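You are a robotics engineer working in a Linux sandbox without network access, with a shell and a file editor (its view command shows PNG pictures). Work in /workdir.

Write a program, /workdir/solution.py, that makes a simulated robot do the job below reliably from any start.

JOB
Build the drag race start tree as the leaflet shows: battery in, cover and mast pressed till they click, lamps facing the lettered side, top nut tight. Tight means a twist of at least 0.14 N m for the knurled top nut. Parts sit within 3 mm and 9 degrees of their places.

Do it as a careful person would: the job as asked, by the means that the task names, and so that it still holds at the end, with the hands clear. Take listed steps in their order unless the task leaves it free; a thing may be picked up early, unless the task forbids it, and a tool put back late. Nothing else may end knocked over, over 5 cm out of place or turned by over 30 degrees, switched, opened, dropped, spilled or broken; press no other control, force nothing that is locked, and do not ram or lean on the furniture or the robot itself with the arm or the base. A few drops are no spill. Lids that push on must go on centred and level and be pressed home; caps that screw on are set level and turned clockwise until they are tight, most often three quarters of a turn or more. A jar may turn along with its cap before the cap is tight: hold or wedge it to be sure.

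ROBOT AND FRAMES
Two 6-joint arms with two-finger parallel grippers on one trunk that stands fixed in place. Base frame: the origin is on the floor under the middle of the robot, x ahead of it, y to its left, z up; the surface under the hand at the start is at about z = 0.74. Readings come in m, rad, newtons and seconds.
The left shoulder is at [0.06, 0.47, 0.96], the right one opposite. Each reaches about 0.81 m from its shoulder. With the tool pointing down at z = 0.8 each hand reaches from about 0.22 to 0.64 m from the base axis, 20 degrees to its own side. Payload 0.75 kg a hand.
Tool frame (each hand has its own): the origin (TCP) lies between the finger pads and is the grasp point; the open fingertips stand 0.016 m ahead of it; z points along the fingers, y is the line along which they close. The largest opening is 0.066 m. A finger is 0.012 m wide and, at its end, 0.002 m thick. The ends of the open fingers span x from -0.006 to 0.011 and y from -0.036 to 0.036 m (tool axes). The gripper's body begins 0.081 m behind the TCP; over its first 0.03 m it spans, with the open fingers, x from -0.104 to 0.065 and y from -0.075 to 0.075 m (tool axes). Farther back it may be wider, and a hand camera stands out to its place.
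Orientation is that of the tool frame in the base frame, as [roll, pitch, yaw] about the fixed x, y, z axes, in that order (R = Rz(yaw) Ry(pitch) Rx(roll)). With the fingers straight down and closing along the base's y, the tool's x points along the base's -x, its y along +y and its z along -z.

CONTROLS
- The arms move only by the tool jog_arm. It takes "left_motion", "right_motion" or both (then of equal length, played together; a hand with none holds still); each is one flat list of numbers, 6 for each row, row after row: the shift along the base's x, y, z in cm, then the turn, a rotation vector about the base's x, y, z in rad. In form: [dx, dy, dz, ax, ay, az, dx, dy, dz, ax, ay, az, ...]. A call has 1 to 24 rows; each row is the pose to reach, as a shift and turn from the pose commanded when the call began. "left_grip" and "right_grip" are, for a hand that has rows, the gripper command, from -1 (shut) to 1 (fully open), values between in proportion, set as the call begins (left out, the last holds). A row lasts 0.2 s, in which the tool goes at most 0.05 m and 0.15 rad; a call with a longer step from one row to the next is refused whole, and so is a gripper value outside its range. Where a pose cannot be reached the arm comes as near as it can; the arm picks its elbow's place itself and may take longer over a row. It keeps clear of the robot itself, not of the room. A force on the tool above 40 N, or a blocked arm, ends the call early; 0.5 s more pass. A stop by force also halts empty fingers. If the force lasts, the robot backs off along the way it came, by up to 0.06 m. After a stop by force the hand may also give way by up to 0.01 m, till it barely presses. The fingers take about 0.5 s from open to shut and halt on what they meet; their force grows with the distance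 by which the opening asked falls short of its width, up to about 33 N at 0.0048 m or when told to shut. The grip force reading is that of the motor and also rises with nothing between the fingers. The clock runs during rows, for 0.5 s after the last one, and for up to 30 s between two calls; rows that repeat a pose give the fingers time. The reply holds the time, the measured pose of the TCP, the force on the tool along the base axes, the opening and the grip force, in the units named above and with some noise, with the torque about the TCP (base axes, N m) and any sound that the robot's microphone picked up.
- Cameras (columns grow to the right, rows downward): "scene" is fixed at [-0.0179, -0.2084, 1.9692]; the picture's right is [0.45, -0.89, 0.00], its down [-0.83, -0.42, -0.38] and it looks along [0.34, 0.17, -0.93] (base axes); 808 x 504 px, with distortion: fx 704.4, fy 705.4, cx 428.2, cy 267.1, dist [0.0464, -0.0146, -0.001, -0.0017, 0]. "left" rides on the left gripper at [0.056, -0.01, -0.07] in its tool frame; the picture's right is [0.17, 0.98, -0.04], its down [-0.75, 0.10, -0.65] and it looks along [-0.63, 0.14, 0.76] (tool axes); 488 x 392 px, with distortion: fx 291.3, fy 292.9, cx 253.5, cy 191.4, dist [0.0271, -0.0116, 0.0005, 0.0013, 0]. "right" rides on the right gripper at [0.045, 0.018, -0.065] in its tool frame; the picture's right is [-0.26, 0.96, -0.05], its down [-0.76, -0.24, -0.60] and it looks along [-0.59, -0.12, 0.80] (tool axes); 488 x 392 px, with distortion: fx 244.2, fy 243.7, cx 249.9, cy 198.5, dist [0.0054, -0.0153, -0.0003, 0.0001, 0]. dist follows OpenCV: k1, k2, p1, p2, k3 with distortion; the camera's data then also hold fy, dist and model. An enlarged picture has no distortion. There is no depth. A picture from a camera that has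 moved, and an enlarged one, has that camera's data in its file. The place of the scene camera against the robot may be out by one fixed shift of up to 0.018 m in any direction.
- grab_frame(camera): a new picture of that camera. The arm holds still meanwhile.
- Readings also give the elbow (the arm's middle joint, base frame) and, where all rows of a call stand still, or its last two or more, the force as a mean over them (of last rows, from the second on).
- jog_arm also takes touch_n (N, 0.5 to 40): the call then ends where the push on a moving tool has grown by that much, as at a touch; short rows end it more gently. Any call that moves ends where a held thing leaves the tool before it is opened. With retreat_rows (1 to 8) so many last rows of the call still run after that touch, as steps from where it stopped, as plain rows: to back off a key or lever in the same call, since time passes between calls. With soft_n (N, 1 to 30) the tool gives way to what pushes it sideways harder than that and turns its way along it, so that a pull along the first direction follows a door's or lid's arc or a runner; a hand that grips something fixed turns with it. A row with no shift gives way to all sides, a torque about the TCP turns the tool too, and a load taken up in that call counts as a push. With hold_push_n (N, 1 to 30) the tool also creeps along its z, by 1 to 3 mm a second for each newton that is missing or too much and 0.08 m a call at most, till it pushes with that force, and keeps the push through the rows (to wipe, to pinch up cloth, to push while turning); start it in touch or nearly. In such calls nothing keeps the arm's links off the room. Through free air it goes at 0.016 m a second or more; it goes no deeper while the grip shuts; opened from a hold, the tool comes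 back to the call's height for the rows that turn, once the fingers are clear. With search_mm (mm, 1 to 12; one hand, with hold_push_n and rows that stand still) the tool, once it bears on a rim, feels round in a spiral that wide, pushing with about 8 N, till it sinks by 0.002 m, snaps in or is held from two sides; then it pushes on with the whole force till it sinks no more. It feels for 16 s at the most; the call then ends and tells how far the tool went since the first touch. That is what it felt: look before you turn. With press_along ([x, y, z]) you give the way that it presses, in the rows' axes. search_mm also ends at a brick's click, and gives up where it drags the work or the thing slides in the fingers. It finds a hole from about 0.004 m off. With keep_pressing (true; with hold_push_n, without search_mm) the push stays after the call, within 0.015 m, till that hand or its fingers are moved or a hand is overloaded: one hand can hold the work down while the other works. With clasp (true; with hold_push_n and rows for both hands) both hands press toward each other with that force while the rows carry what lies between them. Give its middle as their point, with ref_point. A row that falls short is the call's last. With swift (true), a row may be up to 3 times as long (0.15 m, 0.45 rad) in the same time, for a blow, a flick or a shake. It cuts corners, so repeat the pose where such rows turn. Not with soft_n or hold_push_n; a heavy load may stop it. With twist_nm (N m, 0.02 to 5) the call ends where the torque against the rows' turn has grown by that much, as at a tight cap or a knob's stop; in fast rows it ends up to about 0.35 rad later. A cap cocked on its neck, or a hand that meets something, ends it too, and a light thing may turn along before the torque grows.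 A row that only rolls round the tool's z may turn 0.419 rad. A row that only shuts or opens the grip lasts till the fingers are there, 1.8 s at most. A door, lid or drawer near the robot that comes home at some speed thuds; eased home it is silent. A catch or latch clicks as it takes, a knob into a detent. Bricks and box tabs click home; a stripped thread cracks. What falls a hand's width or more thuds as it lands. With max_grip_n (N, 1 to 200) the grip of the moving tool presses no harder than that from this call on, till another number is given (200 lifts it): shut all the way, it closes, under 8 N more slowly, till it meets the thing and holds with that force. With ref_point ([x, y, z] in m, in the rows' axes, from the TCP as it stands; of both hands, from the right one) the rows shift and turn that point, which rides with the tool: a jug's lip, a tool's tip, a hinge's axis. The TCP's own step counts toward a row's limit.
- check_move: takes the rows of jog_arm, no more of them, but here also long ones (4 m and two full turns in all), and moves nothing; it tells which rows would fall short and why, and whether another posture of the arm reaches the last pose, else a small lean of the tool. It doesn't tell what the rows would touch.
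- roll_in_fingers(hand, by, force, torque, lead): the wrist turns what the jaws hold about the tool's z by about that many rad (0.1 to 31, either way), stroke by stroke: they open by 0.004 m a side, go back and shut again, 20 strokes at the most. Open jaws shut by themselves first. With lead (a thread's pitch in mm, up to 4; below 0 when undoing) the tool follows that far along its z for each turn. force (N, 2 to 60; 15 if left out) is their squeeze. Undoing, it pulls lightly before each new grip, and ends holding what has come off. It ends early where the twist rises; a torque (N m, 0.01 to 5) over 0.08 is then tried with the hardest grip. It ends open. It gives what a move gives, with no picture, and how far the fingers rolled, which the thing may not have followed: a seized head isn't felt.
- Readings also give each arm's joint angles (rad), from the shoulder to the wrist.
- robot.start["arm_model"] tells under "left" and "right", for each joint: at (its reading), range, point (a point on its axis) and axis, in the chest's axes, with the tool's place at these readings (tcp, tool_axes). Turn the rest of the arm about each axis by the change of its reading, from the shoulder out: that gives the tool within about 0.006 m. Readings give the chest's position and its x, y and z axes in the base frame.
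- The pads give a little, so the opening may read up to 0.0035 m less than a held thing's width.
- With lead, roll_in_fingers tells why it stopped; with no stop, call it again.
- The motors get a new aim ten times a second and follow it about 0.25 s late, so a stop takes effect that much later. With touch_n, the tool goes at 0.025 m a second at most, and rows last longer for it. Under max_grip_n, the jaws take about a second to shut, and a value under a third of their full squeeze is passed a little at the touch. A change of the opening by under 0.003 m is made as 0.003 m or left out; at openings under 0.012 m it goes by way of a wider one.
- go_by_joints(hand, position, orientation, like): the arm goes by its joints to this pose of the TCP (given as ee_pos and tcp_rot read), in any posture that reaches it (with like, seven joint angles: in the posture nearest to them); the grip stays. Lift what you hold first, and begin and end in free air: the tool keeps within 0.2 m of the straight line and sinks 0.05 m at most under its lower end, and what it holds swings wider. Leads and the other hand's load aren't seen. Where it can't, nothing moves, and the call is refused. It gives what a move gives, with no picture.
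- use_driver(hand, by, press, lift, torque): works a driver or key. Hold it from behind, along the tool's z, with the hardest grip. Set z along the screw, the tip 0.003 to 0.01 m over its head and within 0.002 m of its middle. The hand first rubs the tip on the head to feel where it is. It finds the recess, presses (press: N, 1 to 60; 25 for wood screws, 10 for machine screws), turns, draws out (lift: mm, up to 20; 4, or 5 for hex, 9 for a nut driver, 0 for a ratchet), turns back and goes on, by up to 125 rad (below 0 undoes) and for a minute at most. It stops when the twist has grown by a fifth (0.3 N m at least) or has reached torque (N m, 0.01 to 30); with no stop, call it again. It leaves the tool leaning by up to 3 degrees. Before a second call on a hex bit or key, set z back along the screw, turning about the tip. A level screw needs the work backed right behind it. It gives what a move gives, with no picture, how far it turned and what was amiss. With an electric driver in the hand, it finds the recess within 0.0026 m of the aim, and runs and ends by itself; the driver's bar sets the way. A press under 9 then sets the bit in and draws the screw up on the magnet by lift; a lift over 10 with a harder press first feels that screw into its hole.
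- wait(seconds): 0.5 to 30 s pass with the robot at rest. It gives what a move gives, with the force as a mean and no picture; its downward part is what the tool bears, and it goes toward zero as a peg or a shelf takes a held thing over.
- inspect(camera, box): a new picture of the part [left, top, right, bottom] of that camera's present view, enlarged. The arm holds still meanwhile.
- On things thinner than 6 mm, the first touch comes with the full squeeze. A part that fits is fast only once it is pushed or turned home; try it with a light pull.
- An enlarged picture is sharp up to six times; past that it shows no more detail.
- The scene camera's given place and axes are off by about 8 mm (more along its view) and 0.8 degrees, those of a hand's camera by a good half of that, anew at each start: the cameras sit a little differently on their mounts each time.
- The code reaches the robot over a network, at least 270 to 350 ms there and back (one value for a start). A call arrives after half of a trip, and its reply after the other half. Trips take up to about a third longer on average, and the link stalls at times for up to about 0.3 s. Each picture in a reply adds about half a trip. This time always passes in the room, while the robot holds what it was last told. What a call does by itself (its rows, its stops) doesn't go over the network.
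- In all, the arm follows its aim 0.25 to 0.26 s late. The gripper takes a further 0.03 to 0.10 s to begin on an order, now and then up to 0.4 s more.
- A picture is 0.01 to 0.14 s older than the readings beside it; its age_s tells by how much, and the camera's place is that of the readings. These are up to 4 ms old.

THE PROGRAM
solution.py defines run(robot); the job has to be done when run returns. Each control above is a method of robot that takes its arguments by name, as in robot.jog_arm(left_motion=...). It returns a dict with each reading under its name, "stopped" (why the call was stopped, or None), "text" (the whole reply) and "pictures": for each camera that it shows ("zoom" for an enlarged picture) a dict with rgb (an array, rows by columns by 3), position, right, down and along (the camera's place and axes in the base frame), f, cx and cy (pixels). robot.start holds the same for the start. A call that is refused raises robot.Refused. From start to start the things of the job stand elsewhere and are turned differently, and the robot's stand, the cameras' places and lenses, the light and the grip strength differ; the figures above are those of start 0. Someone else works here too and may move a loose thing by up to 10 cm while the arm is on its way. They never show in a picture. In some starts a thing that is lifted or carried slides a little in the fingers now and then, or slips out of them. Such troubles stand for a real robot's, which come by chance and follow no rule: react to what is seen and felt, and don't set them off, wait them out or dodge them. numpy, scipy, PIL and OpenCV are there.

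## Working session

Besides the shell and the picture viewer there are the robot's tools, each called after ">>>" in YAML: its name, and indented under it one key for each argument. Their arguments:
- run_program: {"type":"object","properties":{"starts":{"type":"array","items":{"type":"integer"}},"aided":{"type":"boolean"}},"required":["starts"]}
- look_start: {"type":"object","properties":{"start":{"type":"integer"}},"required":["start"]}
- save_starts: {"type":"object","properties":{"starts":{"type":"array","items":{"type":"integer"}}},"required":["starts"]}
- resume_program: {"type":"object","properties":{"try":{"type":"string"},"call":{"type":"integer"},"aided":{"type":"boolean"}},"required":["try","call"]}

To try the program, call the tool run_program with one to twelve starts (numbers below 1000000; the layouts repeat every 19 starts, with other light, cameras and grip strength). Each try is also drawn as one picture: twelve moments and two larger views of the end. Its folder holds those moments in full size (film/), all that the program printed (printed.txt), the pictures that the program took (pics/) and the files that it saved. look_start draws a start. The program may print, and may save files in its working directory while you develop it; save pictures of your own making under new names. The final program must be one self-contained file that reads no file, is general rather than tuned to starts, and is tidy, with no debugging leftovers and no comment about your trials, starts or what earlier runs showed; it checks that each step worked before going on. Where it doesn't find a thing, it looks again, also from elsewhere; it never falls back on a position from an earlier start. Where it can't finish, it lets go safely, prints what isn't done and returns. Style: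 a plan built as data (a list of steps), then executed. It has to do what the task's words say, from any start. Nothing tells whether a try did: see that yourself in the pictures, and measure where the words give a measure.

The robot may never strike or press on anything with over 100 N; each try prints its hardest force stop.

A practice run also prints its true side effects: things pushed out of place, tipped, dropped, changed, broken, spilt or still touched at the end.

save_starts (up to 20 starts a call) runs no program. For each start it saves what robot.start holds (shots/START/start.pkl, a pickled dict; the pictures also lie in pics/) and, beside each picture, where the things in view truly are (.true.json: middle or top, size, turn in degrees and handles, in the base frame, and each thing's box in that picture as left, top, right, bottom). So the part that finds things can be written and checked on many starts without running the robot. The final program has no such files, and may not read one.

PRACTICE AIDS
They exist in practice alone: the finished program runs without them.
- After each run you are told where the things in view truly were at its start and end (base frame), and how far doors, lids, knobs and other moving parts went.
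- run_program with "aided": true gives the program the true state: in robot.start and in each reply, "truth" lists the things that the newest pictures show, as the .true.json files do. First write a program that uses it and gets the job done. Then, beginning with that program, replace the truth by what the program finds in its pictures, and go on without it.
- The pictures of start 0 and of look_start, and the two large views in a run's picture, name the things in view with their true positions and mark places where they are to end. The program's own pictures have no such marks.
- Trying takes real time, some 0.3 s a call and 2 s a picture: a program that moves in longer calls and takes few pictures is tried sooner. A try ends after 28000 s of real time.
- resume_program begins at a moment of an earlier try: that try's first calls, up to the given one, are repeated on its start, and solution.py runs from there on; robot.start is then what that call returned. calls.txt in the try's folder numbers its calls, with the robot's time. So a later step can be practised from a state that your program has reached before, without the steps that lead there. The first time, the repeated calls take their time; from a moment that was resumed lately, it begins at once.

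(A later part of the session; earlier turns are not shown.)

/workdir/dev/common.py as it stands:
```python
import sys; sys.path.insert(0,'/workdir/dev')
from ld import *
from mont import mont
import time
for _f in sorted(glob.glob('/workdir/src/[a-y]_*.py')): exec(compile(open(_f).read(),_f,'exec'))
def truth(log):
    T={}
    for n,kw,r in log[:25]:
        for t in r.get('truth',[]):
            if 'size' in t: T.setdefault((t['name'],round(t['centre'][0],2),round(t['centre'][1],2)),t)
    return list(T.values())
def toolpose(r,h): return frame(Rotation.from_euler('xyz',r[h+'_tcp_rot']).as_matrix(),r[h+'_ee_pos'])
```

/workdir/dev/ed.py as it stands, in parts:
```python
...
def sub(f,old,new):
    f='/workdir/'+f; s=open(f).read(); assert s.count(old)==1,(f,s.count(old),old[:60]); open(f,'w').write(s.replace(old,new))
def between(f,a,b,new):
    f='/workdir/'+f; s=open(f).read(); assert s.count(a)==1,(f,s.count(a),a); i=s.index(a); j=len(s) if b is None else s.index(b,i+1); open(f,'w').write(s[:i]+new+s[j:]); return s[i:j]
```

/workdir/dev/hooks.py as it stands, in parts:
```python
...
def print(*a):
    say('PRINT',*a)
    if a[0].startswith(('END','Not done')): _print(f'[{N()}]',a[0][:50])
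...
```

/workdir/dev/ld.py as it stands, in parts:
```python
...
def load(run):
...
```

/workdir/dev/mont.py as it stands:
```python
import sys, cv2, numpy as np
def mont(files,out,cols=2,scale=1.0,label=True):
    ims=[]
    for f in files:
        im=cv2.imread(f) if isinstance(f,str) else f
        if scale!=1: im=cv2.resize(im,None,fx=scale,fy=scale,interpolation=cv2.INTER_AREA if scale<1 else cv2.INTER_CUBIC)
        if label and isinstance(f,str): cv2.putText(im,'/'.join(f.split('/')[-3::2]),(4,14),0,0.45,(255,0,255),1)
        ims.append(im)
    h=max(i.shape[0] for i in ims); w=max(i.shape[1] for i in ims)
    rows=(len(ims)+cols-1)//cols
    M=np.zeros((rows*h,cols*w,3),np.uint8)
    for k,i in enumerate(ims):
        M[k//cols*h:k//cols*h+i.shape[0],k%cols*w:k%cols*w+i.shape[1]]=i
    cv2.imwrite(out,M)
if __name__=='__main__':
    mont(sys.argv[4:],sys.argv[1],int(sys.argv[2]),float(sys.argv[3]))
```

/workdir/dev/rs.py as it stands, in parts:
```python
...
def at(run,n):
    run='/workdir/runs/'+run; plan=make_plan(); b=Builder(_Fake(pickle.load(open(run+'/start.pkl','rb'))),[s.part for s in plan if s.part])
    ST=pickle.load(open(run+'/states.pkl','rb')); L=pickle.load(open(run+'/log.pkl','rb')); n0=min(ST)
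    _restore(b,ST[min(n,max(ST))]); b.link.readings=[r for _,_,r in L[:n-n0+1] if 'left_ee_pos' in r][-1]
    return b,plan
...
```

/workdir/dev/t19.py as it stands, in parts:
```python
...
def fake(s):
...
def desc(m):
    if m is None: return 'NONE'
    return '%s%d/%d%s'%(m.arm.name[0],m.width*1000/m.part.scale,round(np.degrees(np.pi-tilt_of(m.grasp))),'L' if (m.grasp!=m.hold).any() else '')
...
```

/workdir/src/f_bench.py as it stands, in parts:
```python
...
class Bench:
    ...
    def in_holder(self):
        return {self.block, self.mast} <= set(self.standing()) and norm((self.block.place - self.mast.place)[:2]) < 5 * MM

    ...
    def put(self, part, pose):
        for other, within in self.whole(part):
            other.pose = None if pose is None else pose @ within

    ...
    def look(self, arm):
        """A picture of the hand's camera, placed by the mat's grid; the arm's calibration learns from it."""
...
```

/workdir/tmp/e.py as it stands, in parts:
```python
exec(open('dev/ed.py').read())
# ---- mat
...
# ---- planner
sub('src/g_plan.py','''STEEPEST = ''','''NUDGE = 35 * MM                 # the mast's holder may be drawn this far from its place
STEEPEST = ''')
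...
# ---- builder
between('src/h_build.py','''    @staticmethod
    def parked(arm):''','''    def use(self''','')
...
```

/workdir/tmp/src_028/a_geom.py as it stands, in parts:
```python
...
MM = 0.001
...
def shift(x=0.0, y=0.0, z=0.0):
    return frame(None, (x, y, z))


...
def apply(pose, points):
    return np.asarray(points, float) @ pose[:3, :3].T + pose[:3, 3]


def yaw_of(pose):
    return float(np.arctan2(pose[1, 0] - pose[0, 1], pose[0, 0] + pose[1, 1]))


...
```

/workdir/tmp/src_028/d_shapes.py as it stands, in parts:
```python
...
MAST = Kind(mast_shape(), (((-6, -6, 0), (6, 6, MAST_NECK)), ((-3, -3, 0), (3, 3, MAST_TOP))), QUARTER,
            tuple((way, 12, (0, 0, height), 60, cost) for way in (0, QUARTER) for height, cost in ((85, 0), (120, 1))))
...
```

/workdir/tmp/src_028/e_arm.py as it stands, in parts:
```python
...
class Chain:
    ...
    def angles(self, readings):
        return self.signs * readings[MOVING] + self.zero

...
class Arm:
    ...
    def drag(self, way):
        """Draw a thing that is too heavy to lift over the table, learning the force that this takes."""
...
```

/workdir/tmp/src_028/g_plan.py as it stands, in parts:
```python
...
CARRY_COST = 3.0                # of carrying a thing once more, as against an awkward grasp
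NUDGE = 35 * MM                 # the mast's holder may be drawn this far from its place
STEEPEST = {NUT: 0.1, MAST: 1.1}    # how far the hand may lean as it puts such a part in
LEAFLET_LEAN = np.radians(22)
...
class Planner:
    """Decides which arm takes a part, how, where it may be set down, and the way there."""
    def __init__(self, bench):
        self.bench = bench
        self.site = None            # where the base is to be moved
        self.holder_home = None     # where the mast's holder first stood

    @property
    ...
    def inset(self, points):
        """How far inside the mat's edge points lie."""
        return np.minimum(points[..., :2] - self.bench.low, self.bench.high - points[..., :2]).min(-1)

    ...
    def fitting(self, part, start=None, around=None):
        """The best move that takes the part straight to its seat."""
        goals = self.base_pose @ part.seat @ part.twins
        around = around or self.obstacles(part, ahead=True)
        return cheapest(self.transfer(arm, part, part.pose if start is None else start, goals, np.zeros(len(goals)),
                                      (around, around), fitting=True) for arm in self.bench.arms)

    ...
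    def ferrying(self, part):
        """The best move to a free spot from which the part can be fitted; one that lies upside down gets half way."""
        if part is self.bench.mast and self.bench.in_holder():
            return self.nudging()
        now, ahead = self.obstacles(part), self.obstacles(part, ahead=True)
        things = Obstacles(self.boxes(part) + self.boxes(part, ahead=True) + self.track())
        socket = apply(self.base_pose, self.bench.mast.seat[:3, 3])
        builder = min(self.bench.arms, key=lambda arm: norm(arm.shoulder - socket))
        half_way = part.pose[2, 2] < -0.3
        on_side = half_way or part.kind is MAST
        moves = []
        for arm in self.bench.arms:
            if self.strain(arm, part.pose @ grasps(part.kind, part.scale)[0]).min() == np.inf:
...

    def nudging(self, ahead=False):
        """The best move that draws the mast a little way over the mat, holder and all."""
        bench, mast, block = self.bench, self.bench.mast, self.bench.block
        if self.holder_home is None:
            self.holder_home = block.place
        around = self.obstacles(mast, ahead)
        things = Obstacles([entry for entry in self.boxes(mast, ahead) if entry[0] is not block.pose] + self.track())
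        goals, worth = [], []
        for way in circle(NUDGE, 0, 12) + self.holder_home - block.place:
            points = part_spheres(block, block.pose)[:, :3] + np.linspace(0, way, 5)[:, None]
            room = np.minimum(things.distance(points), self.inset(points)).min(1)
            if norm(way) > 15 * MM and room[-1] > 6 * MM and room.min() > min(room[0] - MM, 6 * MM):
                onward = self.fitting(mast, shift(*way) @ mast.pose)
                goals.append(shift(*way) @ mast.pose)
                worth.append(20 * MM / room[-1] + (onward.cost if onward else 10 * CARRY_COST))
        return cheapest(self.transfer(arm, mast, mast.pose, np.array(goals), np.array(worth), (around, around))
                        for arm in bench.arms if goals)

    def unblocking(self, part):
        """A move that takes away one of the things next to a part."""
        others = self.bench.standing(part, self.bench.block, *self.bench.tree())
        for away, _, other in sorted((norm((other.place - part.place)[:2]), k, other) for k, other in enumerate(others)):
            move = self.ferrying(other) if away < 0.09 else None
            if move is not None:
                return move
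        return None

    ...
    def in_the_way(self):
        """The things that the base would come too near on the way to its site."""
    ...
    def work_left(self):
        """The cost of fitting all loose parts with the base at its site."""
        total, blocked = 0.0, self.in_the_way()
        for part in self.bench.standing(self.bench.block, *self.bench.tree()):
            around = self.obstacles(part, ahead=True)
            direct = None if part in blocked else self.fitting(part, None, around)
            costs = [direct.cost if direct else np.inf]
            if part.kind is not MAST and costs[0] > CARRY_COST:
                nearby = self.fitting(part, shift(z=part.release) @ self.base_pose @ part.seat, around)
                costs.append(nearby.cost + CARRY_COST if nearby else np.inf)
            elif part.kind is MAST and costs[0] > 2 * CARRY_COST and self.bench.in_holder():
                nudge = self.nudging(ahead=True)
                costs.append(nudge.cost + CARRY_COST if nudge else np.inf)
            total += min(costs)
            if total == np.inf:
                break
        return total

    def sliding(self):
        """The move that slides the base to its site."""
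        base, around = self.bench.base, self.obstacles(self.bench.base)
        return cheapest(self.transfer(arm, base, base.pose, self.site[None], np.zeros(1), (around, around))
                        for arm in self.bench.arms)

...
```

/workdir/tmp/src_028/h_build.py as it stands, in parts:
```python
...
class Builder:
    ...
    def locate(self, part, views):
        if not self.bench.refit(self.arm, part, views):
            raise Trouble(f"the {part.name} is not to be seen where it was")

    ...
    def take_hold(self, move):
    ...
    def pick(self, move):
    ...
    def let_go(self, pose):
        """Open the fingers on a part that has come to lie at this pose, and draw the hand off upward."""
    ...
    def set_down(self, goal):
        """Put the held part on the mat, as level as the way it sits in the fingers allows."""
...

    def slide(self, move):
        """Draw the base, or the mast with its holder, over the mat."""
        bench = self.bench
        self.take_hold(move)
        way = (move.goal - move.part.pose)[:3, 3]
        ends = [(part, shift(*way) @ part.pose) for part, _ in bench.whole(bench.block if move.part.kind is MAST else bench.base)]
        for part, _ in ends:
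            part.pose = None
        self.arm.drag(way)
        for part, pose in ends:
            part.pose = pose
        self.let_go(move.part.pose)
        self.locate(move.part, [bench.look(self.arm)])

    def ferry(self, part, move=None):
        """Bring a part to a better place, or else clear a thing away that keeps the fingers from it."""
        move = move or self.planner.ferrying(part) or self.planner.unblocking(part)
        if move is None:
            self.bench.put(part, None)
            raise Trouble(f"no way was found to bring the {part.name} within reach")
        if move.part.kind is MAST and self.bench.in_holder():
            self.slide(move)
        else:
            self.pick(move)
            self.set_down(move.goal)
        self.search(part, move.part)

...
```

```bash
cd /workdir && dev/tq 028_start219 140 240 | grep -v learn; for s in 208 209 210 213 214 215 216 218; do echo "== $s"; dev/tr 028_start$s | awk '/===== press the cover/,/===== press the mast/' | grep -E "rub|WIGGLE|press 3|SEAT|snap|PICK" | cut -c1-110; done
```

```text
[140] gripped w 26.5 24.4
[146] held battery 0.77/306 0.78/306 [0.5 0. -1. -0.8 -0.7 -0.7]
[146] refit base True 0.85/814 [0.1 -0.1 0. 0. -0. 0.]
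[146] mouth 0.89/492 [0. 0. 0.]
[153] home_in 6 calls [-0.1 0.4 0.4 0.1 -0.1 0.1]
[154] lower [0.2 0.6 3.8 0.1 -0.1 -0.2] F [-6.5 -6.8 5.7] w 26.5
[155] WIGGLE [-0.2 0.2 2.1 0. -0. -0.2] F [0.5 -0.2 4.1] w 26.5
[156] lower [-0.2 0.2 2.1 0. -0. -0.2] F [-0.7 -2.1 8.3] w 26.5
[157] press 6 [-0.8 -0.2 1.4 -0.1 0.1 -0.2] F [5.6 4.9 8.2] w 26.5
[162] refit base True 0.86/428 [-0. -0.2 0. 0. -0. -0.1]
[162] SEAT battery 0.70/360 [-0.2 0.9 1.7 -0.4 0.8 -0.1]
[162] ===== press the cover on till it clicks t=404
[162] SEARCH
[162] PICK cover right w39 tilt0 cost3.5
[166] refit cover True 0.99/325 [0. -0. -0. -0. 0. -0.]
[169] home_in 2 calls [0.6 -0.2 -0.6 -0. -0.2 0.]
[171] gripped w 39.9 24.6
[176] held cover 0.96/652 0.97/615 [0.4 -0.2 0.9 -0.1 0.1 -0.1]
[176] refit base True 0.64/743 [0. 0.1 0. 0. 0. -0.1]
[176] mouth 0.65/521 [0. -0. -0.]
[178] PRINT press the cover on till it clicks: jog_arm was refused: row 5 steps farther than a row can; nothing moved
[180] SETDOWN cover [0. 0. 0. 0. 0. 0.]
[183] held cover 0.97/323 0.97/323 [-0. 0.1 0. 0. -0. -0.1]
[185] home_in 1 calls [1. 0.3 1.7 0.2 -0.2 -0.]
[190] refit cover True 0.97/359 [-1.2 0.7 -0. -0. -0. -0.4]
[190] SEARCH
[190] PICK cover right w39 tilt0 cost3.4
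[192] refit cover True 0.98/324 [0. -0. -0. -0. 0. 0.]
[194] home_in 1 calls [0.1 -0.1 -0. 0. -0.3 0.1]
[196] gripped w 39.9 23.6
[201] held cover 0.94/674 0.94/674 [0. -0.1 0.2 -0.4 0.5 0.1]
[201] refit base True 0.66/718 [-0. -0.1 0. 0. 0. -0.]
[201] mouth 0.67/526 [0. -0. 0.]
[203] PRINT press the cover on till it clicks: jog_arm was refused: row 5 steps farther than a row can; nothing moved
[205] SETDOWN cover [0. 0. 0. 0. 0. 0.]
[208] held cover 0.60/318 0.95/322 [-0.2 0.2 5.2 -0.1 -0.8 -0.2]
[209] PRINT press the cover on till it clicks: the right arm was stopped: stopped in row 9 (right hand): the force on the tool passed its limit at 41 
[211] SETDOWN cover [0. 0. 0. 0. 0. 0.]
[213] held cover 0.98/325 0.98/325 [-0. -0.1 0. 0.1 -0. 0.1]
[216] home_in 2 calls [-1. 0.7 1.1 0.2 0.1 -0.1]
[221] refit cover True 0.96/359 [-2.7 0.7 0. -0. 0. -0.3]
[221] SEARCH
[221] PICK cover right w39 tilt0 cost3.4
[223] refit cover True 0.97/323 [0. -0. -0. -0. 0. 0.1]
[226] home_in 2 calls [0.3 0. 0.8 0.1 -0.2 -0.]
[228] gripped w 39.6 24.2
[233] held cover 0.96/671 0.96/671 [-0.1 -0.2 -0. -0.2 0.2 -0.3]
[233] refit base True 0.64/744 [0. 0. 0. 0. 0. 0.]
[233] mouth 0.67/519 [0. -0. -0.]
[234] PRINT press the cover on till it clicks: jog_arm was refused: row 5 steps farther than a row can; nothing moved
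[236] SETDOWN cover [0. 0. 0. 0. 0. 0.]
[239] held cover 0.98/328 0.98/328 [-0. 0.1 -0. -0.1 -0.1 0.]
== 208
[90] PICK cover left w39 tilt15 cost5.0
[114] WIGGLE [0.3 -0.3 7.5 3.9 -5.4 0.1] F [-4.9 -2.2 0.7] w 36.7
[115] rub [1. 2.6 4.7 -0.1 0.6 0.4] F [-13.8 10.6 4.4] w 36.7
[118] WIGGLE [0.1 2. 3.9 -0.6 0.9 -0.1] F [-0.7 -0.6 6.7] w 36.7
[119] WIGGLE [0. 2.3 4.6 -0.7 1.1 -0.2] F [-2.9 2.9 6.4] w 36.7
[129] WIGGLE [-0.2 1.2 4.6 3.2 6.9 -0.5] F [-2.8 3.7 3.4] w 36.7
[130] rub [-1.5 2.4 0.8 0.7 1.2 -0.6] F [12.7 -13.8 -2.2] w 36.7
[131] press 3 [-1.5 2.4 1.4 0.6 1.2 -0.6] F [3.3 -2.6 4.4] w 36.7
[138] SEAT cover 0.99/659 [-0.1 -0. 2. -0.5 0.4 -0.5]
[144] !jog_arm: None | heard: snap
== 209
[146] PICK cover right w39 tilt15 cost5.8
[180] WIGGLE [-2. 4.1 8.2 6.8 -0.9 0.3] F [-2. -3.2 -2.] w 38.6
[181] rub [-1.6 5.6 6.2 0.6 -0.6 0.8] F [-0.9 -5.4 1.6] w 38.6
[182] press 3 [-1.1 5.4 4.8 0.5 -0.6 0.6] F [4.9 -0.7 5.4] w 38.6
[184] WIGGLE [-2. 3.6 4.6 0.4 -0.4 0.4] F [4.5 3.1 9.7] w 38.6
[185] WIGGLE [-2.8 2.8 4.8 0.4 -0.3 0.1] F [2. 1.2 7.3] w 38.6
[198] WIGGLE [-0.1 -0.3 6.4 -2.7 6.9 -0.5] F [0.6 -2.3 0.4] w 38.6
[199] rub [-2. -0.2 3.7 -0.7 1.3 -0.7] F [10.5 5.2 -2.5] w 38.6
[208] SEAT cover 1.00/646 [-0.3 0.2 1.4 -0.3 0.2 0.2]
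[216] !jog_arm: None | heard: snap
== 210
[102] PICK cover right w39 tilt0 cost1.1
[127] WIGGLE [-1. -0.4 6.2 -6.8 -1.9 0.4] F [2.2 6.5 -1.2] w 38.1
[128] rub [0.6 -1.2 2.5 -0.4 0.4 0.1] F [10.9 11.5 -1.5] w 38.1
[129] press 3 [0.7 -1.1 1.9 -0.3 0.4 0.1] F [-5.7 -1.9 5.4] w 38.1
[136] SEAT cover 0.87/644 [-0.4 0.1 1.6 0.3 0.1 0.2]
[142] !jog_arm: None | heard: snap
== 213
[67] PICK cover right w39 tilt0 cost6.4
[91] PICK cover left w39 tilt0 cost2.0
[118] WIGGLE [0.6 -0. 6.9 -5.9 -4.4 0.1] F [-8.4 5.6 -2.4] w 40.0
[119] rub [0.7 -1.1 2.8 -0.8 -0.7 0.4] F [-14.3 11.5 2.4] w 40.0
[120] press 3 [0.5 -0.9 1.2 -0.8 -0.6 0.4] F [6.2 -2.6 9.3] w 40.0
[127] SEAT cover 0.98/674 [-0.4 -0.1 1.5 0. 0.2 0.4]
[135] !jog_arm: None | heard: snap
== 214
[123] PICK cover right w39 tilt0 cost1.0
[141] WIGGLE [-0.2 -0.2 7. 3.5 -6.3 0.1] F [-4.7 -1.8 -4.5] w 38.8
[142] rub [-1.1 0.8 2.4 0.5 -0.7 0.1] F [-11.7 -8.3 0.7] w 38.8
[143] press 3 [-0.5 1.4 1. 0.6 -0.8 0.2] F [2.1 3.4 6.7] w 38.8
[150] SEAT cover 0.99/718 [0.1 0.1 1.4 -0.1 -0. -0.2]
[157] !jog_arm: None | heard: snap
== 215
[113] PICK cover right w39 tilt0 cost1.3
[135] WIGGLE [-1.2 -0.7 5.1 6.7 -0.7 -0.] F [-3. -6.9 -2.4] w 35.5
[136] rub [-0.6 0.4 2.2 0.3 -0.5 -0.1] F [-6.8 -9.7 2.9] w 35.5
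[144] SEAT cover 0.91/644 [0. 0.2 1.1 0.3 -0. 0.]
[152] !jog_arm: None | heard: snap
== 216
[153] PICK cover right w39 tilt0 cost3.8
[178] WIGGLE [-1.2 -1.4 6.1 -5.5 -3.7 -0.2] F [-5.2 3.1 -0.7] w 38.1
[179] rub [0.5 -0.5 3.9 -0.3 0.1 -0.2] F [7.6 11.5 -2.4] w 38.1
[188] SEAT cover 0.99/646 [0.2 -0.2 1.2 0.2 -0. 0.1]
[196] !jog_arm: None | heard: snap
== 218
[111] PICK cover left w39 tilt30 cost11.0
[135] PICK cover left w39 tilt0 cost2.9
[159] WIGGLE [0.4 1. 5.8 1.5 -6.9 0.2] F [-9. 0.5 -1.5] w 38.0
[160] rub [0.8 1.2 1.4 -0.7 -0.9 0.2] F [-18.2 5.1 1.4] w 38.0
[161] press 3 [0.7 1.1 -0.6 -0.9 -0.9 0.] F [4. -4.3 6.5] w 38.0
[168] SEAT cover 0.96/640 [-0.2 0. 0.9 -0.2 0.5 0.7]
[174] !jog_arm: None | heard: snap
```

```bash
cd /workdir && cat > tmp/x.py <<'E'
exec(open('/workdir/dev/rs.py').read())
b,plan=at('028_start219',178); a=b.arm
print(a.chain.limits.T, a.q, a.aim, a.bias)
L=pickle.load(open('runs/028_start219/log.pkl','rb'))
for i in range(175,181):
    c,k,r=L[i]; print(i,c,a.chain.angles(np.array(r['right_joint angles'])) if 'right_joint angles' in r else '')
    if c=='jog_arm' and i in(177,178): print(np.array(k['right_motion']).reshape(-1,6))
print(open('runs/028_start219/calls.txt').read().split('\n')[176:181])
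E
python3 tmp/x.py | cut -c1-600
```

```text
[[-3.05 -1.62 -0.16 -3.06 -1.83 -3.05]
 [ 3.05  1.42  2.91  3.05  2.2   3.06]] [ 0.79  1.43  0.08 -0.03  1.78  2.23] [ 0.8   1.42  0.06 -0.03  1.78  2.23] [ 0.    0.08 -0.14 -0.01  0.07 -0.  ]
175 inspect 
176 inspect 
177 jog_arm [ 0.79  1.4   0.08 -0.03  1.78  2.23]
[[ 0.72 -0.16 -0.14 -0.01  0.01 -0.01]
 [ 1.06  0.07 -0.29 -0.02  0.02 -0.01]
 [ 1.39  0.3  -0.43 -0.03  0.03 -0.01]
 [ 1.73  0.52 -0.57 -0.04  0.04 -0.01]
 [ 2.08  0.73 -0.72 -0.05  0.05 -0.02]
 [ 2.42  0.94 -0.86 -0.06  0.06 -0.02]
 [ 2.76  1.15 -1.   -0.07  0.07 -0.02]
 [ 3.19  1.47  0.82 -0.05  0.06 -0.03]
 [ 3.12  1.26  0.83 -0.06  0.07 -0.03]
 [ 3.12  1.26  0.83 -0.06  0.07 -0.03]
 [ 3.12  1.26  0.83 -0.06  0.07 -0.03]]
178 jog_arm [ 0.79  1.43  0.08 -0.03  1.78  2.23]
[[ 0.41 -0.25  1.2   0.01 -0.02  0.  ]
 [ 0.78 -0.54  2.4   0.01 -0.03  0.01]
 [ 0.78 -0.54  2.4   0.01 -0.03  0.01]
 [ 0.08  0.01  1.84  0.01 -0.02  0.01]
 [-0.58 -0.24 -2.22 -0.03  0.03  0.  ]
 [-0.63 -0.05 -2.14 -0.03  0.03  0.  ]
 [-0.68  0.11 -2.07 -0.03  0.02  0.  ]
 [-0.68  0.11 -2.07 -0.03  0.02  0.  ]]
179 jog_arm [ 0.79  1.43  0.08 -0.03  1.78  2.23]
180 jog_arm [ 0.79  1.41  0.02 -0.03  1.81  2.23]
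['177 449.4 s jog_arm', '178 452.0 s jog_arm', '179 453.6 s jog_arm', '180 457.3 s jog_arm', '181 462.0 s jog_arm']
```

```bash
cd /workdir && for s in 208 209 210 213 214 215 216 218; do echo "== $s"; dev/tr 028_start$s | awk '/===== lay the batt/,/===== press the cover/' | grep -E "lower|WIGGLE|press [1-9]|SEAT|snap|PICK|held|PRINT" | sed 's/ F \[.*//' | cut -c1-110; done
```

```text
== 208
[61] PICK battery left w26 tilt15 cost4.5
[78] held battery 0.76/311 0.74/311 [-0.5 -0. 0.8 0.9 0.4 -0.4]
[81] lower [2. -0.8 4.6 -0.4 -0.1 0.4]
[82] WIGGLE [1.7 -0.6 4.3 -0.3 -0.1 0.5]
[83] WIGGLE [-1.3 -1.4 1.3 -0.2 0.3 0.3]
[84] lower [-1. -1.7 1.4 -0.2 0.2 0.4]
[85] press 6 [-1.3 -1.3 1.4 -0.2 0.2 0.4]
[90] SEAT battery 0.80/377 [-0.3 -1.4 1.4 0.3 0.5 0.2]
== 209
[65] PICK battery right w26 tilt0 cost1.4
[76] !jog_arm: stopped in row 10 (right hand): the held thing left the tool; the commanded pose is now the mea
[76] PRINT lay the battery in its bay: the right arm was stopped: stopped in row 10 (right hand): the held thi
[89] PICK battery right w26 tilt0 cost1.4
[103] held battery 0.83/314 0.82/311 [1.3 -0.1 1.3 -0.2 0.2 -0.3]
[108] lower [0.9 0.4 4.7 0.4 -0.2 -0.2]
[109] WIGGLE [-1. -1.4 2.9 -0. 0.1 -0.1]
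[110] WIGGLE [-3.9 0.3 1. -0.1 0.2 0.2]
[111] lower [-3.7 0.4 1. -0.1 0.2 0.2]
[112] press 6 [-3.3 0.7 0.7 0. 0. 0.1]
[117] SEAT battery 0.88/359 [-3. 1.5 0.4 0.7 0.5 -0.4]
[117] PRINT lay the battery in its bay: the battery does not sit in its place
[120] PICK battery right w26 tilt0 cost1.5
[133] held battery 0.83/314 0.84/314 [-0.5 -0.2 -0.2 0. -0.7 -0.5]
[138] lower [-0.1 1.2 2.9 -0. -0.1 -0.]
[139] WIGGLE [-1.6 0.4 1.6 -0.3 -0. -0.]
[140] lower [-1.6 0.4 0.7 -0.3 -0. -0.]
[141] press 6 [-1.1 0.3 1.1 -0.4 -0.1 0.]
[146] SEAT battery 0.82/377 [-0.7 0.2 0.8 -1.3 -1.6 -0.1]
== 210
[39] PICK battery right w26 tilt0 cost1.2
[53] held battery 0.73/304 0.75/302 [0.1 -0.5 1.1 1. -0.9 0.2]
[64] lower [0.2 0.1 4.6 0.2 -0.2 -0.1]
[65] WIGGLE [-1.6 -0.7 3.2 -0.1 -0. -0.1]
[66] WIGGLE [-4.3 0. 2.2 -0.2 0.3 -0.]
[67] lower [-4. -0.2 2.2 -0.3 0.2 -0.]
[68] press 6 [-3.7 0.1 2.2 -0.2 0.1 -0.]
[73] SEAT battery 0.84/375 [-6.4 0.9 3.2 1.3 6.9 -0.]
[73] PRINT lay the battery in its bay: the battery does not sit in its place
[76] PICK battery right w26 tilt0 cost2.0
[88] held battery 0.80/292 0.80/315 [-0. -0. 0.7 0.1 0.8 0.1]
[95] lower [-0.5 -0.3 1.8 0. -0.1 0.]
[96] lower [0.2 0.3 0.7 0.2 -0.3 0.]
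[97] press 6 [-0.3 0.8 0.7 0.1 -0.3 0.2]
[102] SEAT battery 0.77/377 [-0.1 0.2 1.2 0.7 -0.3 0.]
== 213
[37] PICK battery left w26 tilt0 cost2.6
[54] held battery 0.84/295 0.83/295 [-0.4 0. -0. 0.3 1.4 0.2]
[59] lower [0.7 0.7 2.7 0.4 0. -0.1]
[60] WIGGLE [1. 0.5 2.2 0.3 -0.1 -0.1]
[61] lower [0.9 0.6 1.6 0.3 -0.1 -0.1]
[62] press 6 [1. 0.5 1.4 0.3 -0.1 -0.1]
[67] SEAT battery 0.70/377 [0.9 0.3 0.7 0.5 -0.8 -0.3]
== 214
[41] PICK battery left w26 tilt0 cost6.1
[58] held battery 0.82/160 0.83/160 [-0. 0.1 -0.1 0.2 1. -0.3]
[66] PICK battery right w26 tilt0 cost1.2
[82] held battery 0.80/312 0.79/312 [0.5 -0.1 0.5 -0.3 0.3 0.2]
[87] lower [0.6 0.4 3.5 -0.1 0.1 0.]
[88] WIGGLE [-1. -1.3 1.1 -0.5 0.5 -0.1]
[89] lower [-1. -1.3 1.1 -0.5 0.5 -0.1]
[90] press 6 [-0.7 -1. 1.1 -0.4 0.4 0.]
[95] SEAT battery 0.66/347 0.65/377 [-0.9 -1. 2.4 -1.3 -0.3 0.]
[95] PRINT lay the battery in its bay: the battery does not sit in its place
[98] PICK battery right w26 tilt0 cost1.3
[109] held battery 0.77/315 0.78/315 [-0.4 -0.1 2.2 -0.4 -1.2 -0.1]
[115] lower [0.7 0.9 2.5 0.3 -0.1 0.]
[116] WIGGLE [-0.2 0.1 2. 0.2 0.2 0.]
[117] lower [0.1 0.4 2. 0.3 0.1 0.]
[118] press 6 [0.1 0.4 2. 0.3 0.1 0.]
[123] SEAT battery 0.69/377 0.69/377 [-0. -0.8 1.5 0.5 -0.9 -0.2]
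== 215
[42] PICK battery right w26 tilt15 cost5.1
[54] held battery 0.66/320 0.67/320 [0.8 0. -0.1 -0.5 -0.1 0.3]
[59] lower [-0.5 0. 2.9 0. -0.1 -0.2]
[60] WIGGLE [-0.8 -0.4 1.6 -0.1 -0. -0.2]
[61] lower [-1. -0. 1.7 -0.1 -0.2 -0.4]
[62] press 6 [-1.3 -0.1 1.2 -0.1 -0.2 -0.3]
[67] SEAT battery 0.56/377 0.58/377 [-0.3 -1. 4.2 -0.1 -2. -0.3]
[67] PRINT lay the battery in its bay: the battery does not sit in its place
[70] PICK battery right w26 tilt0 cost1.4
[84] held battery 0.62/298 0.63/298 [-1.1 0.1 0.3 -1.1 -1.7 -0.5]
[88] lower [0.3 1.4 4.3 0.2 -0.2 -0.]
[89] WIGGLE [-0.7 0.9 4.3 -0.1 -0.1 0.1]
[90] WIGGLE [-1.6 -0.1 3.4 -0.4 0.2 0.2]
[95] held battery 0.74/298 0.74/298 [0.1 -0. -0.1 0.1 0.5 0.3]
[104] lower [0.4 0.2 4. -0. -0.1 -0.2]
[105] WIGGLE [-0.1 -0.3 4. -0.2 -0. -0.3]
[106] WIGGLE [-0.3 -1. 2.2 -0.3 0. -0.3]
[107] lower [0.1 -0.7 1.3 -0.2 -0.1 -0.3]
[108] press 6 [0.1 -0.7 1.3 -0.2 -0.1 -0.3]
[113] SEAT battery 0.64/360 0.64/360 [-0.7 0.3 0.8 1. 1.6 -0.5]
== 216
[71] PICK battery left w26 tilt30 cost11.7
[87] held battery 0.81/143 0.83/143 [1.2 0.1 1.1 -0.1 1.3 0.4]
[94] PICK battery right w26 tilt0 cost1.3
[110] held battery 0.81/315 0.80/317 [-0.5 -0. 0.2 -0.6 0.3 0.3]
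[116] lower [0. -0.8 3.1 0. 0.1 -0.3]
[117] WIGGLE [-0.5 -1.4 1.2 -0.1 0.2 -0.2]
[118] lower [-0.5 -1.4 1.2 -0.1 0.2 -0.2]
[119] press 6 [-1.2 -1.2 0.7 -0. 0.3 -0.2]
[124] SEAT battery 0.67/365 0.69/347 [1. -0.6 4.2 2.6 -2.3 -0.5]
[124] PRINT lay the battery in its bay: the battery does not sit in its place
[127] PICK battery right w26 tilt0 cost1.3
[140] held battery 0.88/298 0.86/298 [-1.9 -0.7 4.3 1.7 2.3 -0.3]
[145] lower [-0. 1.5 3.7 0.3 -0.1 0.2]
[146] WIGGLE [-0.5 -1.8 1.7 -0.5 0.2 0.2]
[147] lower [-0.4 -2.3 0.3 -0.6 0.2 0.1]
[148] press 6 [-0.5 -1.7 0.3 -0.5 0.2 0.2]
[153] SEAT battery 0.79/360 [-1.2 -0.7 1.9 -0.3 0.3 -0.1]
== 218
[80] PICK battery left w26 tilt0 cost4.1
[97] held battery 0.87/298 0.87/299 [1. 0.3 2.1 -0.4 2.2 -0.3]
[104] lower [0.2 -0.5 2. -0.3 -0.1 0.2]
[105] lower [0.2 -0.5 2. -0.3 -0.1 0.2]
[106] press 6 [-1. -0.1 0.8 -0.2 0.2 0.2]
[111] SEAT battery 0.67/331 0.73/370 [-0.9 -0.7 1.4 0.5 1.1 0.7]
```

```bash
cd /workdir && python3 dev/mont.py tmp/m.png 3 1.0 runs/028_start215/dbg_0067_seat.jpg runs/028_start216/dbg_0124_seat.jpg runs/028_start214/dbg_0095_seat.jpg runs/028_start209/dbg_0117_seat.jpg runs/028_start210/dbg_0073_seat.jpg runs/028_start210/dbg_0102_seat.jpg
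```

```text
(no output)
```

View /workdir/tmp/m.png

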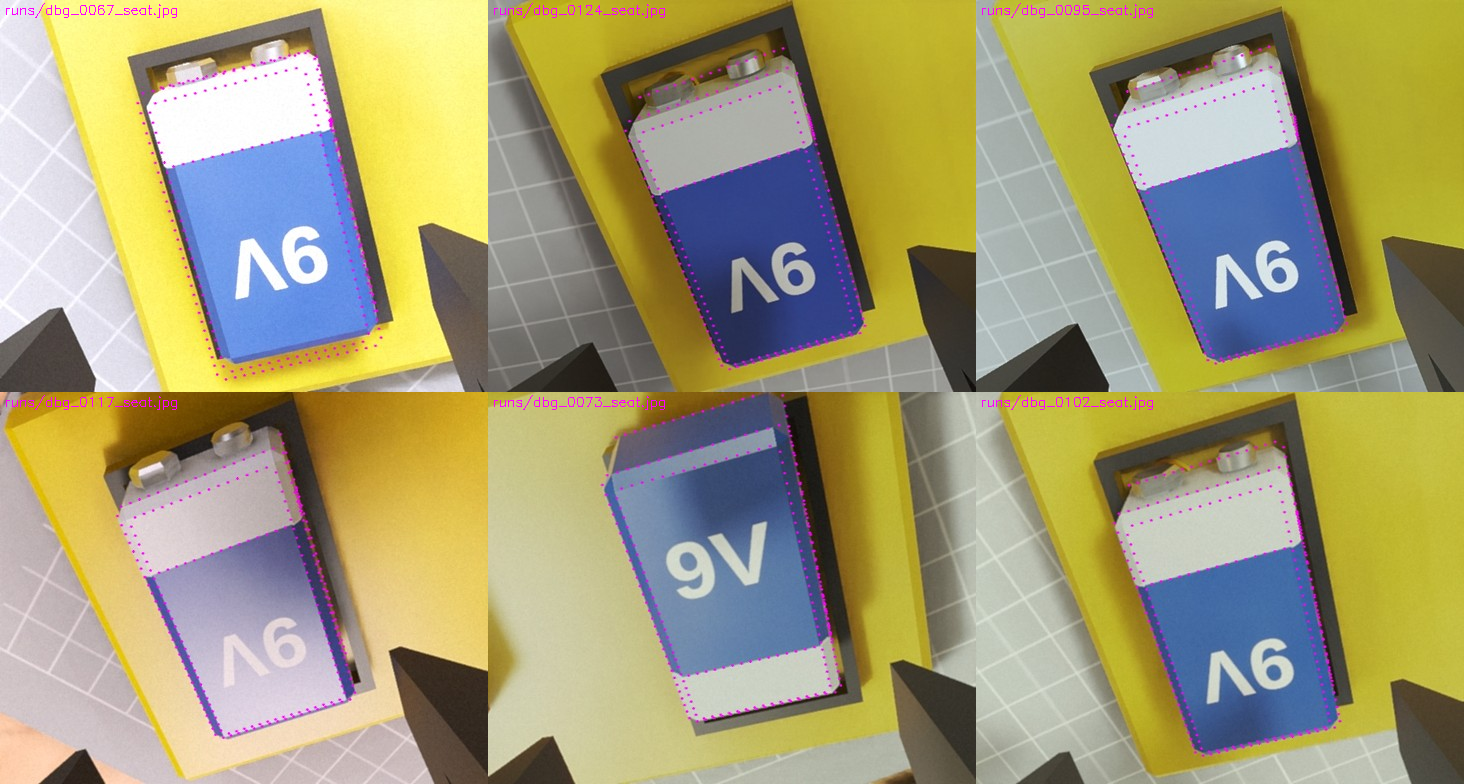

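```bash
cd /workdir && python3 - <<'E'
exec(open('dev/ed.py').read())
G='src/g_plan.py'; H='src/h_build.py'
sub(G,"NUDGE = 35 * MM                 # the mast's holder may be drawn this far from its place\n","")
sub(G,"        self.holder_home = None     # where the mast's holder first stood\n","")
sub(G,'''        if part is self.bench.mast and self.bench.in_holder():
            return self.nudging()
''','')
between(G,'    def nudging(','    def unblocking(','')
sub(G,'''            elif part.kind is MAST and costs[0] > 2 * CARRY_COST and self.bench.in_holder():
                nudge = self.nudging(ahead=True)
                costs.append(nudge.cost + CARRY_COST if nudge else np.inf)
''','')
between(H,'    def slide(self, move):','    def ferry(','''    def slide(self, move):
        """Draw the base, which is too heavy to lift, over the mat."""
        bench = self.bench
        self.take_hold(move)
        way = (move.goal - bench.base.pose)[:3, 3]
        bench.put(bench.base, None)
        self.arm.drag(way)
        self.let_go(move.goal)
        self.locate(bench.base, [bench.look(self.arm)])

''')
sub(H,'''        if move.part.kind is MAST and self.bench.in_holder():
            self.slide(move)
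        else:
            self.pick(move)
            self.set_down(move.goal)
''','''        self.pick(move)
        self.set_down(move.goal)
''')
E
cat dev/t19.py | head -30; cat > tmp/x.py <<'E'
exec(open('dev/t19.py').read().split("if __name__")[0])
for s in (9,4):
    bench=fake(s); P=Planner(bench); m=bench.mast
    print(s,[a.shoulder for a in bench.arms],bench.low,bench.high,'mast',m.place,'base',bench.base.place,np.degrees(yaw_of(bench.base.pose)))
    f=P.fitting(m); print('direct',f and (desc(f),f.cost)); t=time.time()
    f=P.ferrying(m); print('ferry',f and (desc(f),f.cost,f.goal[:3,3]),time.time()-t)
    if f: g=P.fitting(m,f.goal); print(desc(g),g.cost)
    for dy in np.arange(0,-0.36,-0.04):
        row=[]
        for dx in np.arange(0,-0.21,-0.04):
            P.site=shift(dx,dy)@bench.base.pose; f=P.fitting(m); sl=P.sliding()
            row.append('%9s %4.1f b%d s%4.1f in%3d|'%(desc(f) if f else '-',f.cost if f else 0,len(P.in_the_way()),sl.cost if sl else 0,1000*P.inset(apply(P.site,bench.base.corners)).min()))
        print('%.2f'%dy,*row)
E
OMP_NUM_THREADS=1 python3 tmp/x.py
```

```text
exec(open('dev/common.py').read())
from lay import layout
np.set_printoptions(precision=2,suppress=True)
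class Fake: pass
def fake(s):
    r=Fake(); r.start=pickle.load(open(f'shots/{s}/start.pkl','rb'))
    link=Link(r); arms=[Arm(link,'left'),Arm(link,'right')]
    T=PLATE_TOP+MAST_TOP
    P=[Part('battery',BATTERY,'blue',(BAY_X,0,PLATE_TOP),BAY_TOP),Part('cover',COVER,None,(BAY_X,0,PLATE_TOP),BAY_TOP),Part('mast',MAST,None,(SOCKET_X,0,PLATE_TOP),SOCKET_TOP)]
    P+=[Part(f'{c}',POD,c,(SOCKET_X,0,SOCKET_TOP+i*POD_HEIGHT),T) for i,c in enumerate('red green amber amber amber white'.split())]
    P+=[Part('nut',NUT,'amber',(SOCKET_X,0,SOCKET_TOP+6*POD_HEIGHT),T)]
    bench=Bench(link,arms,P); L=layout(s)
    for s2 in range(100,120):
        if s2%19==s%19: L+=[t for t in layout(s2) if all(norm(np.array(t['centre'][:2])-u['centre'][:2])>0.01 for u in L)]
    mast=next(t for t in L if 'mast' in t['name']); base=next(t for t in L if 'base' in t['name'])
    stand=upright((0,0,-base['foot_top_z'][0]),-np.radians(mast['yaw']+90)); bench._set_stand(stand)
    for p in bench.parts:
        p.resize(base['size'][0]/0.1404)
        t=mast if p is bench.block else next(t for t in L if t['name'].endswith(p.name) or t['name'].startswith(p.name+' lamp'))
        if p is not bench.block: L.remove(t)
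        p.pose=stand@upright(t['centre'],np.radians(t['yaw'])); p.pose[2,3]=0.005*(p is bench.mast)
        if p.kind is POD: p.pose=p.pose@shift(y=0.0035)
    m=bench.mast.place[:2]; bench.low=m+(-.2124,-.1016); bench.high=m+(.0816,.4424); return bench
def desc(m):
    if m is None: return 'NONE'
    return '%s%d/%d%s'%(m.arm.name[0],m.width*1000/m.part.scale,round(np.degrees(np.pi-tilt_of(m.grasp))),'L' if (m.grasp!=m.hold).any() else '')
if __name__=='__main__':
  for s in map(int,sys.argv[1:]):
    t0=time.time(); bench=fake(s); pl=Planner(bench); pl.choose_site(); o=[]; t1=time.time()
    def ferry(p):
9 [array([-0.01,  0.47,  0.21]), array([ 0.12, -0.46,  0.21])] [ 0.29 -0.11] [0.59 0.44] mast [ 0.5  -0.01  0.08] base [0.51 0.34 0.01] -16.0
direct ('l12/60', np.float64(20.317379287692283))
ferry ('r12/60', np.float64(31.68638879515617), array([0.45, 0.06, 0.01])) 1.1255812644958496
l12/60 15.334065821118863
0.00    l12/60 20.3 b0 s 1.0 in  3|    l12/60 19.7 b1 s 1.0 in 42|    l12/60 19.6 b2 s 1.0 in 42|    l12/60 19.6 b2 s 1.0 in 16|    l12/60 19.7 b2 s 1.0 in-23|    l12/60 19.7 b2 s 1.1 in-63|
-0.04    l12/60 20.4 b0 s 1.0 in  3|    l12/60 19.6 b1 s 1.0 in 43|    l12/60 19.6 b2 s 1.0 in 56|    l12/60 19.6 b2 s 1.0 in 16|    l12/60 19.6 b2 s 1.0 in-23|    l12/60 19.5 b2 s 1.0 in-63|
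-0.08    l12/60 20.4 b1 s 1.3 in  3|    l12/60 19.7 b2 s 1.0 in 43|    l12/60 19.6 b2 s 1.0 in 56|    l12/60 19.6 b2 s 1.0 in 16|    l12/60 19.6 b2 s 1.0 in-23|    l12/60 19.5 b4 s 1.0 in-63|
-0.12    l12/60 20.5 b1 s 1.7 in  3|    l12/60 19.7 b1 s 1.0 in 43|    r12/45 13.3 b3 s 1.0 in 56|    r12/45 18.2 b4 s 1.0 in 16|    r12/45 17.7 b4 s 1.0 in-23|    r12/45 17.3 b4 s 1.0 in-63|
-0.16    r12/45 12.9 b3 s 2.4 in  3|    r12/45 11.9 b4 s 1.4 in 43|    r12/45 12.1 b5 s 1.0 in 56|    r12/30 10.4 b5 s 1.0 in 16|    r12/30  9.8 b5 s 1.0 in-23|    r12/30  9.3 b5 s 1.0 in-63|
-0.20    r12/45 11.4 b3 s 3.5 in  3|    r12/30  7.9 b4 s 2.0 in 43|    r12/30  8.0 b4 s 1.2 in 56|    r12/30  8.8 b5 s 1.0 in 16|    r12/15  7.5 b5 s 1.0 in-23|    r12/15  4.4 b5 s 1.0 in-63|
-0.24    r12/30  6.9 b4 s 7.1 in  3|    r12/30  7.0 b5 s 3.0 in 43|    r12/15  4.7 b5 s 1.8 in 56|    r12/15  3.8 b7 s 1.1 in 16|    r12/15  3.4 b5 s 1.0 in-23|    r12/15  3.3 b5 s 1.0 in-63|
-0.28    r12/15  5.0 b5 s10.5 in  3|    r12/15  4.0 b7 s 5.0 in 43|    r12/15  3.4 b6 s 2.9 in 56|    r12/15  3.2 b6 s 1.8 in 16|    r12/15  3.2 b6 s 1.2 in-23|    r12/15  3.3 b5 s 1.0 in-63|
-0.32    r12/15  3.6 b6 s 0.0 in  3|    r12/15  3.3 b7 s 9.0 in 43|    r12/15  3.3 b7 s 4.8 in 56|    r12/15  3.1 b5 s 3.1 in 16|    r12/15  3.1 b7 s 2.0 in-23|    r12/15  3.1 b5 s 1.4 in-63|
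4 [array([0.06, 0.47, 0.21]), array([ 0.06, -0.47,  0.21])] [ 0.26 -0.19] [0.55 0.36] mast [ 0.47 -0.09  0.08] base [0.49 0.19 0.01] -83.0
direct ('l12/45', np.float64(12.157409345779216))
ferry ('l12/60', np.float64(29.746190373443177), array([0.37, 0.33, 0.01])) 1.00390625
l12/60 14.301096888658497
0.00    l12/45 12.2 b0 s 0.9 in 16|    l12/45 12.2 b1 s 0.9 in 56|    l12/45 12.1 b1 s 0.9 in 84|    l12/45 12.1 b3 s 0.9 in 57|    l12/45 12.1 b3 s 0.9 in 17|    l12/45 12.1 b3 s 0.9 in-22|
-0.04    l12/45 12.2 b0 s 0.9 in 16|    l12/45 12.2 b1 s 0.9 in 56|    l12/45 12.2 b2 s 0.9 in 96|    l12/45 12.1 b1 s 0.9 in 57|    r12/45 12.0 b2 s 0.9 in 17|    r12/45 11.2 b2 s 0.9 in-22|
-0.08    l12/45 12.2 b2 s 1.3 in 16|    l12/45 12.2 b2 s 0.9 in 56|    l12/45 12.2 b2 s 0.9 in 96|    r12/45 11.4 b2 s 0.9 in 57|    r12/30  7.5 b2 s 0.9 in 17|    r12/30  6.6 b2 s 0.9 in-22|
-0.12    l12/45 12.2 b3 s 2.2 in 16|    l12/45 12.2 b4 s 1.3 in 56|    r12/45 11.2 b4 s 0.9 in 96|    r12/30  6.8 b4 s 0.9 in 57|    r12/30  6.0 b4 s 0.9 in 17|    r12/15  3.9 b3 s 0.9 in-22|
-0.16    l12/45 12.2 b3 s 3.6 in 16|    r12/30  8.8 b4 s 2.1 in 56|    r12/30  6.5 b5 s 1.3 in 96|    r12/15  4.1 b5 s 0.9 in 57|    r12/15  3.1 b4 s 0.9 in 17|    r12/15  2.9 b4 s 0.9 in-22|
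-0.20    r12/30  7.4 b5 s 5.2 in 16|    r12/30  6.4 b6 s 4.1 in 56|    r12/15  3.6 b7 s 2.3 in 96|    r12/15  3.0 b6 s 1.5 in 57|    r12/15  2.9 b5 s 1.0 in 17|     r12/0  2.6 b4 s 0.9 in-22|
-0.24    r12/30  6.0 b6 s 9.5 in 16|    r12/15  3.3 b7 s 6.8 in 56|    r12/15  2.9 b9 s 4.6 in 65|     r12/0  2.6 b8 s 2.8 in 57|     r12/0  2.4 b6 s 1.9 in 17|     r12/0  2.3 b4 s 1.4 in-22|
-0.28    r12/15  3.2 b6 s 0.0 in 16|    r12/15  2.9 b7 s 9.5 in 25|     r12/0  2.5 b9 s 7.1 in 25|     r12/0  2.4 b8 s 5.8 in 25|     r12/0  2.4 b7 s 4.6 in 17|     r12/0  2.3 b6 s 2.7 in-22|
-0.32    r12/15  2.9 b6 s 0.0 in-14|     r12/0  2.5 b7 s 0.0 in-14|     r12/0  2.4 b7 s 9.8 in-14|     r12/0  2.4 b9 s 8.9 in-14|     r12/0  2.4 b8 s 6.8 in-14|     r12/0  2.4 b6 s 6.3 in-22|
```

```bash
cd /workdir && cat > tmp/x.py <<'E'
import pickle,glob,numpy as np
np.set_printoptions(precision=3,suppress=True)
for d in sorted(glob.glob('runs/028_*')):
    S=pickle.load(open(d+'/states.pkl','rb')); B=np.array([s[k]['bias'] for s in S.values() for k in (4,5)]); A=np.array([s[k]['aim'] for s in S.values() for k in (4,5)])
    print(d[-3:],np.abs(B).max(0),np.percentile(np.abs(B),98,axis=0),'min elbow %.2f max sh %.2f'%(A[:,2].min(),A[:,1].max()))
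E
python3 tmp/x.py
```

```text
206 [0.007 0.011 0.025 0.012 0.017 0.012] [0.006 0.01  0.017 0.009 0.013 0.009] min elbow 0.54 max sh 0.90
208 [0.006 0.012 0.02  0.012 0.023 0.017] [0.006 0.01  0.019 0.008 0.019 0.008] min elbow 0.33 max sh 1.23
209 [0.013 0.041 0.077 0.017 0.052 0.024] [0.013 0.022 0.05  0.013 0.037 0.015] min elbow 0.38 max sh 1.34
210 [0.009 0.011 0.02  0.01  0.017 0.013] [0.006 0.01  0.014 0.01  0.013 0.009] min elbow 0.53 max sh 1.25
213 [0.006 0.014 0.023 0.012 0.023 0.015] [0.004 0.008 0.012 0.009 0.012 0.009] min elbow 0.15 max sh 1.28
214 [0.007 0.014 0.025 0.013 0.018 0.013] [0.007 0.009 0.011 0.008 0.011 0.01 ] min elbow 0.23 max sh 1.31
215 [0.005 0.011 0.028 0.012 0.03  0.015] [0.005 0.006 0.008 0.009 0.012 0.008] min elbow 0.49 max sh 1.24
216 [0.008 0.016 0.035 0.014 0.023 0.022] [0.005 0.014 0.014 0.01  0.015 0.012] min elbow 0.48 max sh 1.30
218 [0.014 0.019 0.045 0.031 0.037 0.024] [0.014 0.016 0.035 0.015 0.031 0.018] min elbow 0.06 max sh 1.20
219 [0.01  0.111 0.203 0.017 0.104 0.015] [0.006 0.065 0.139 0.011 0.079 0.01 ] min elbow -0.08 max sh 1.42
```

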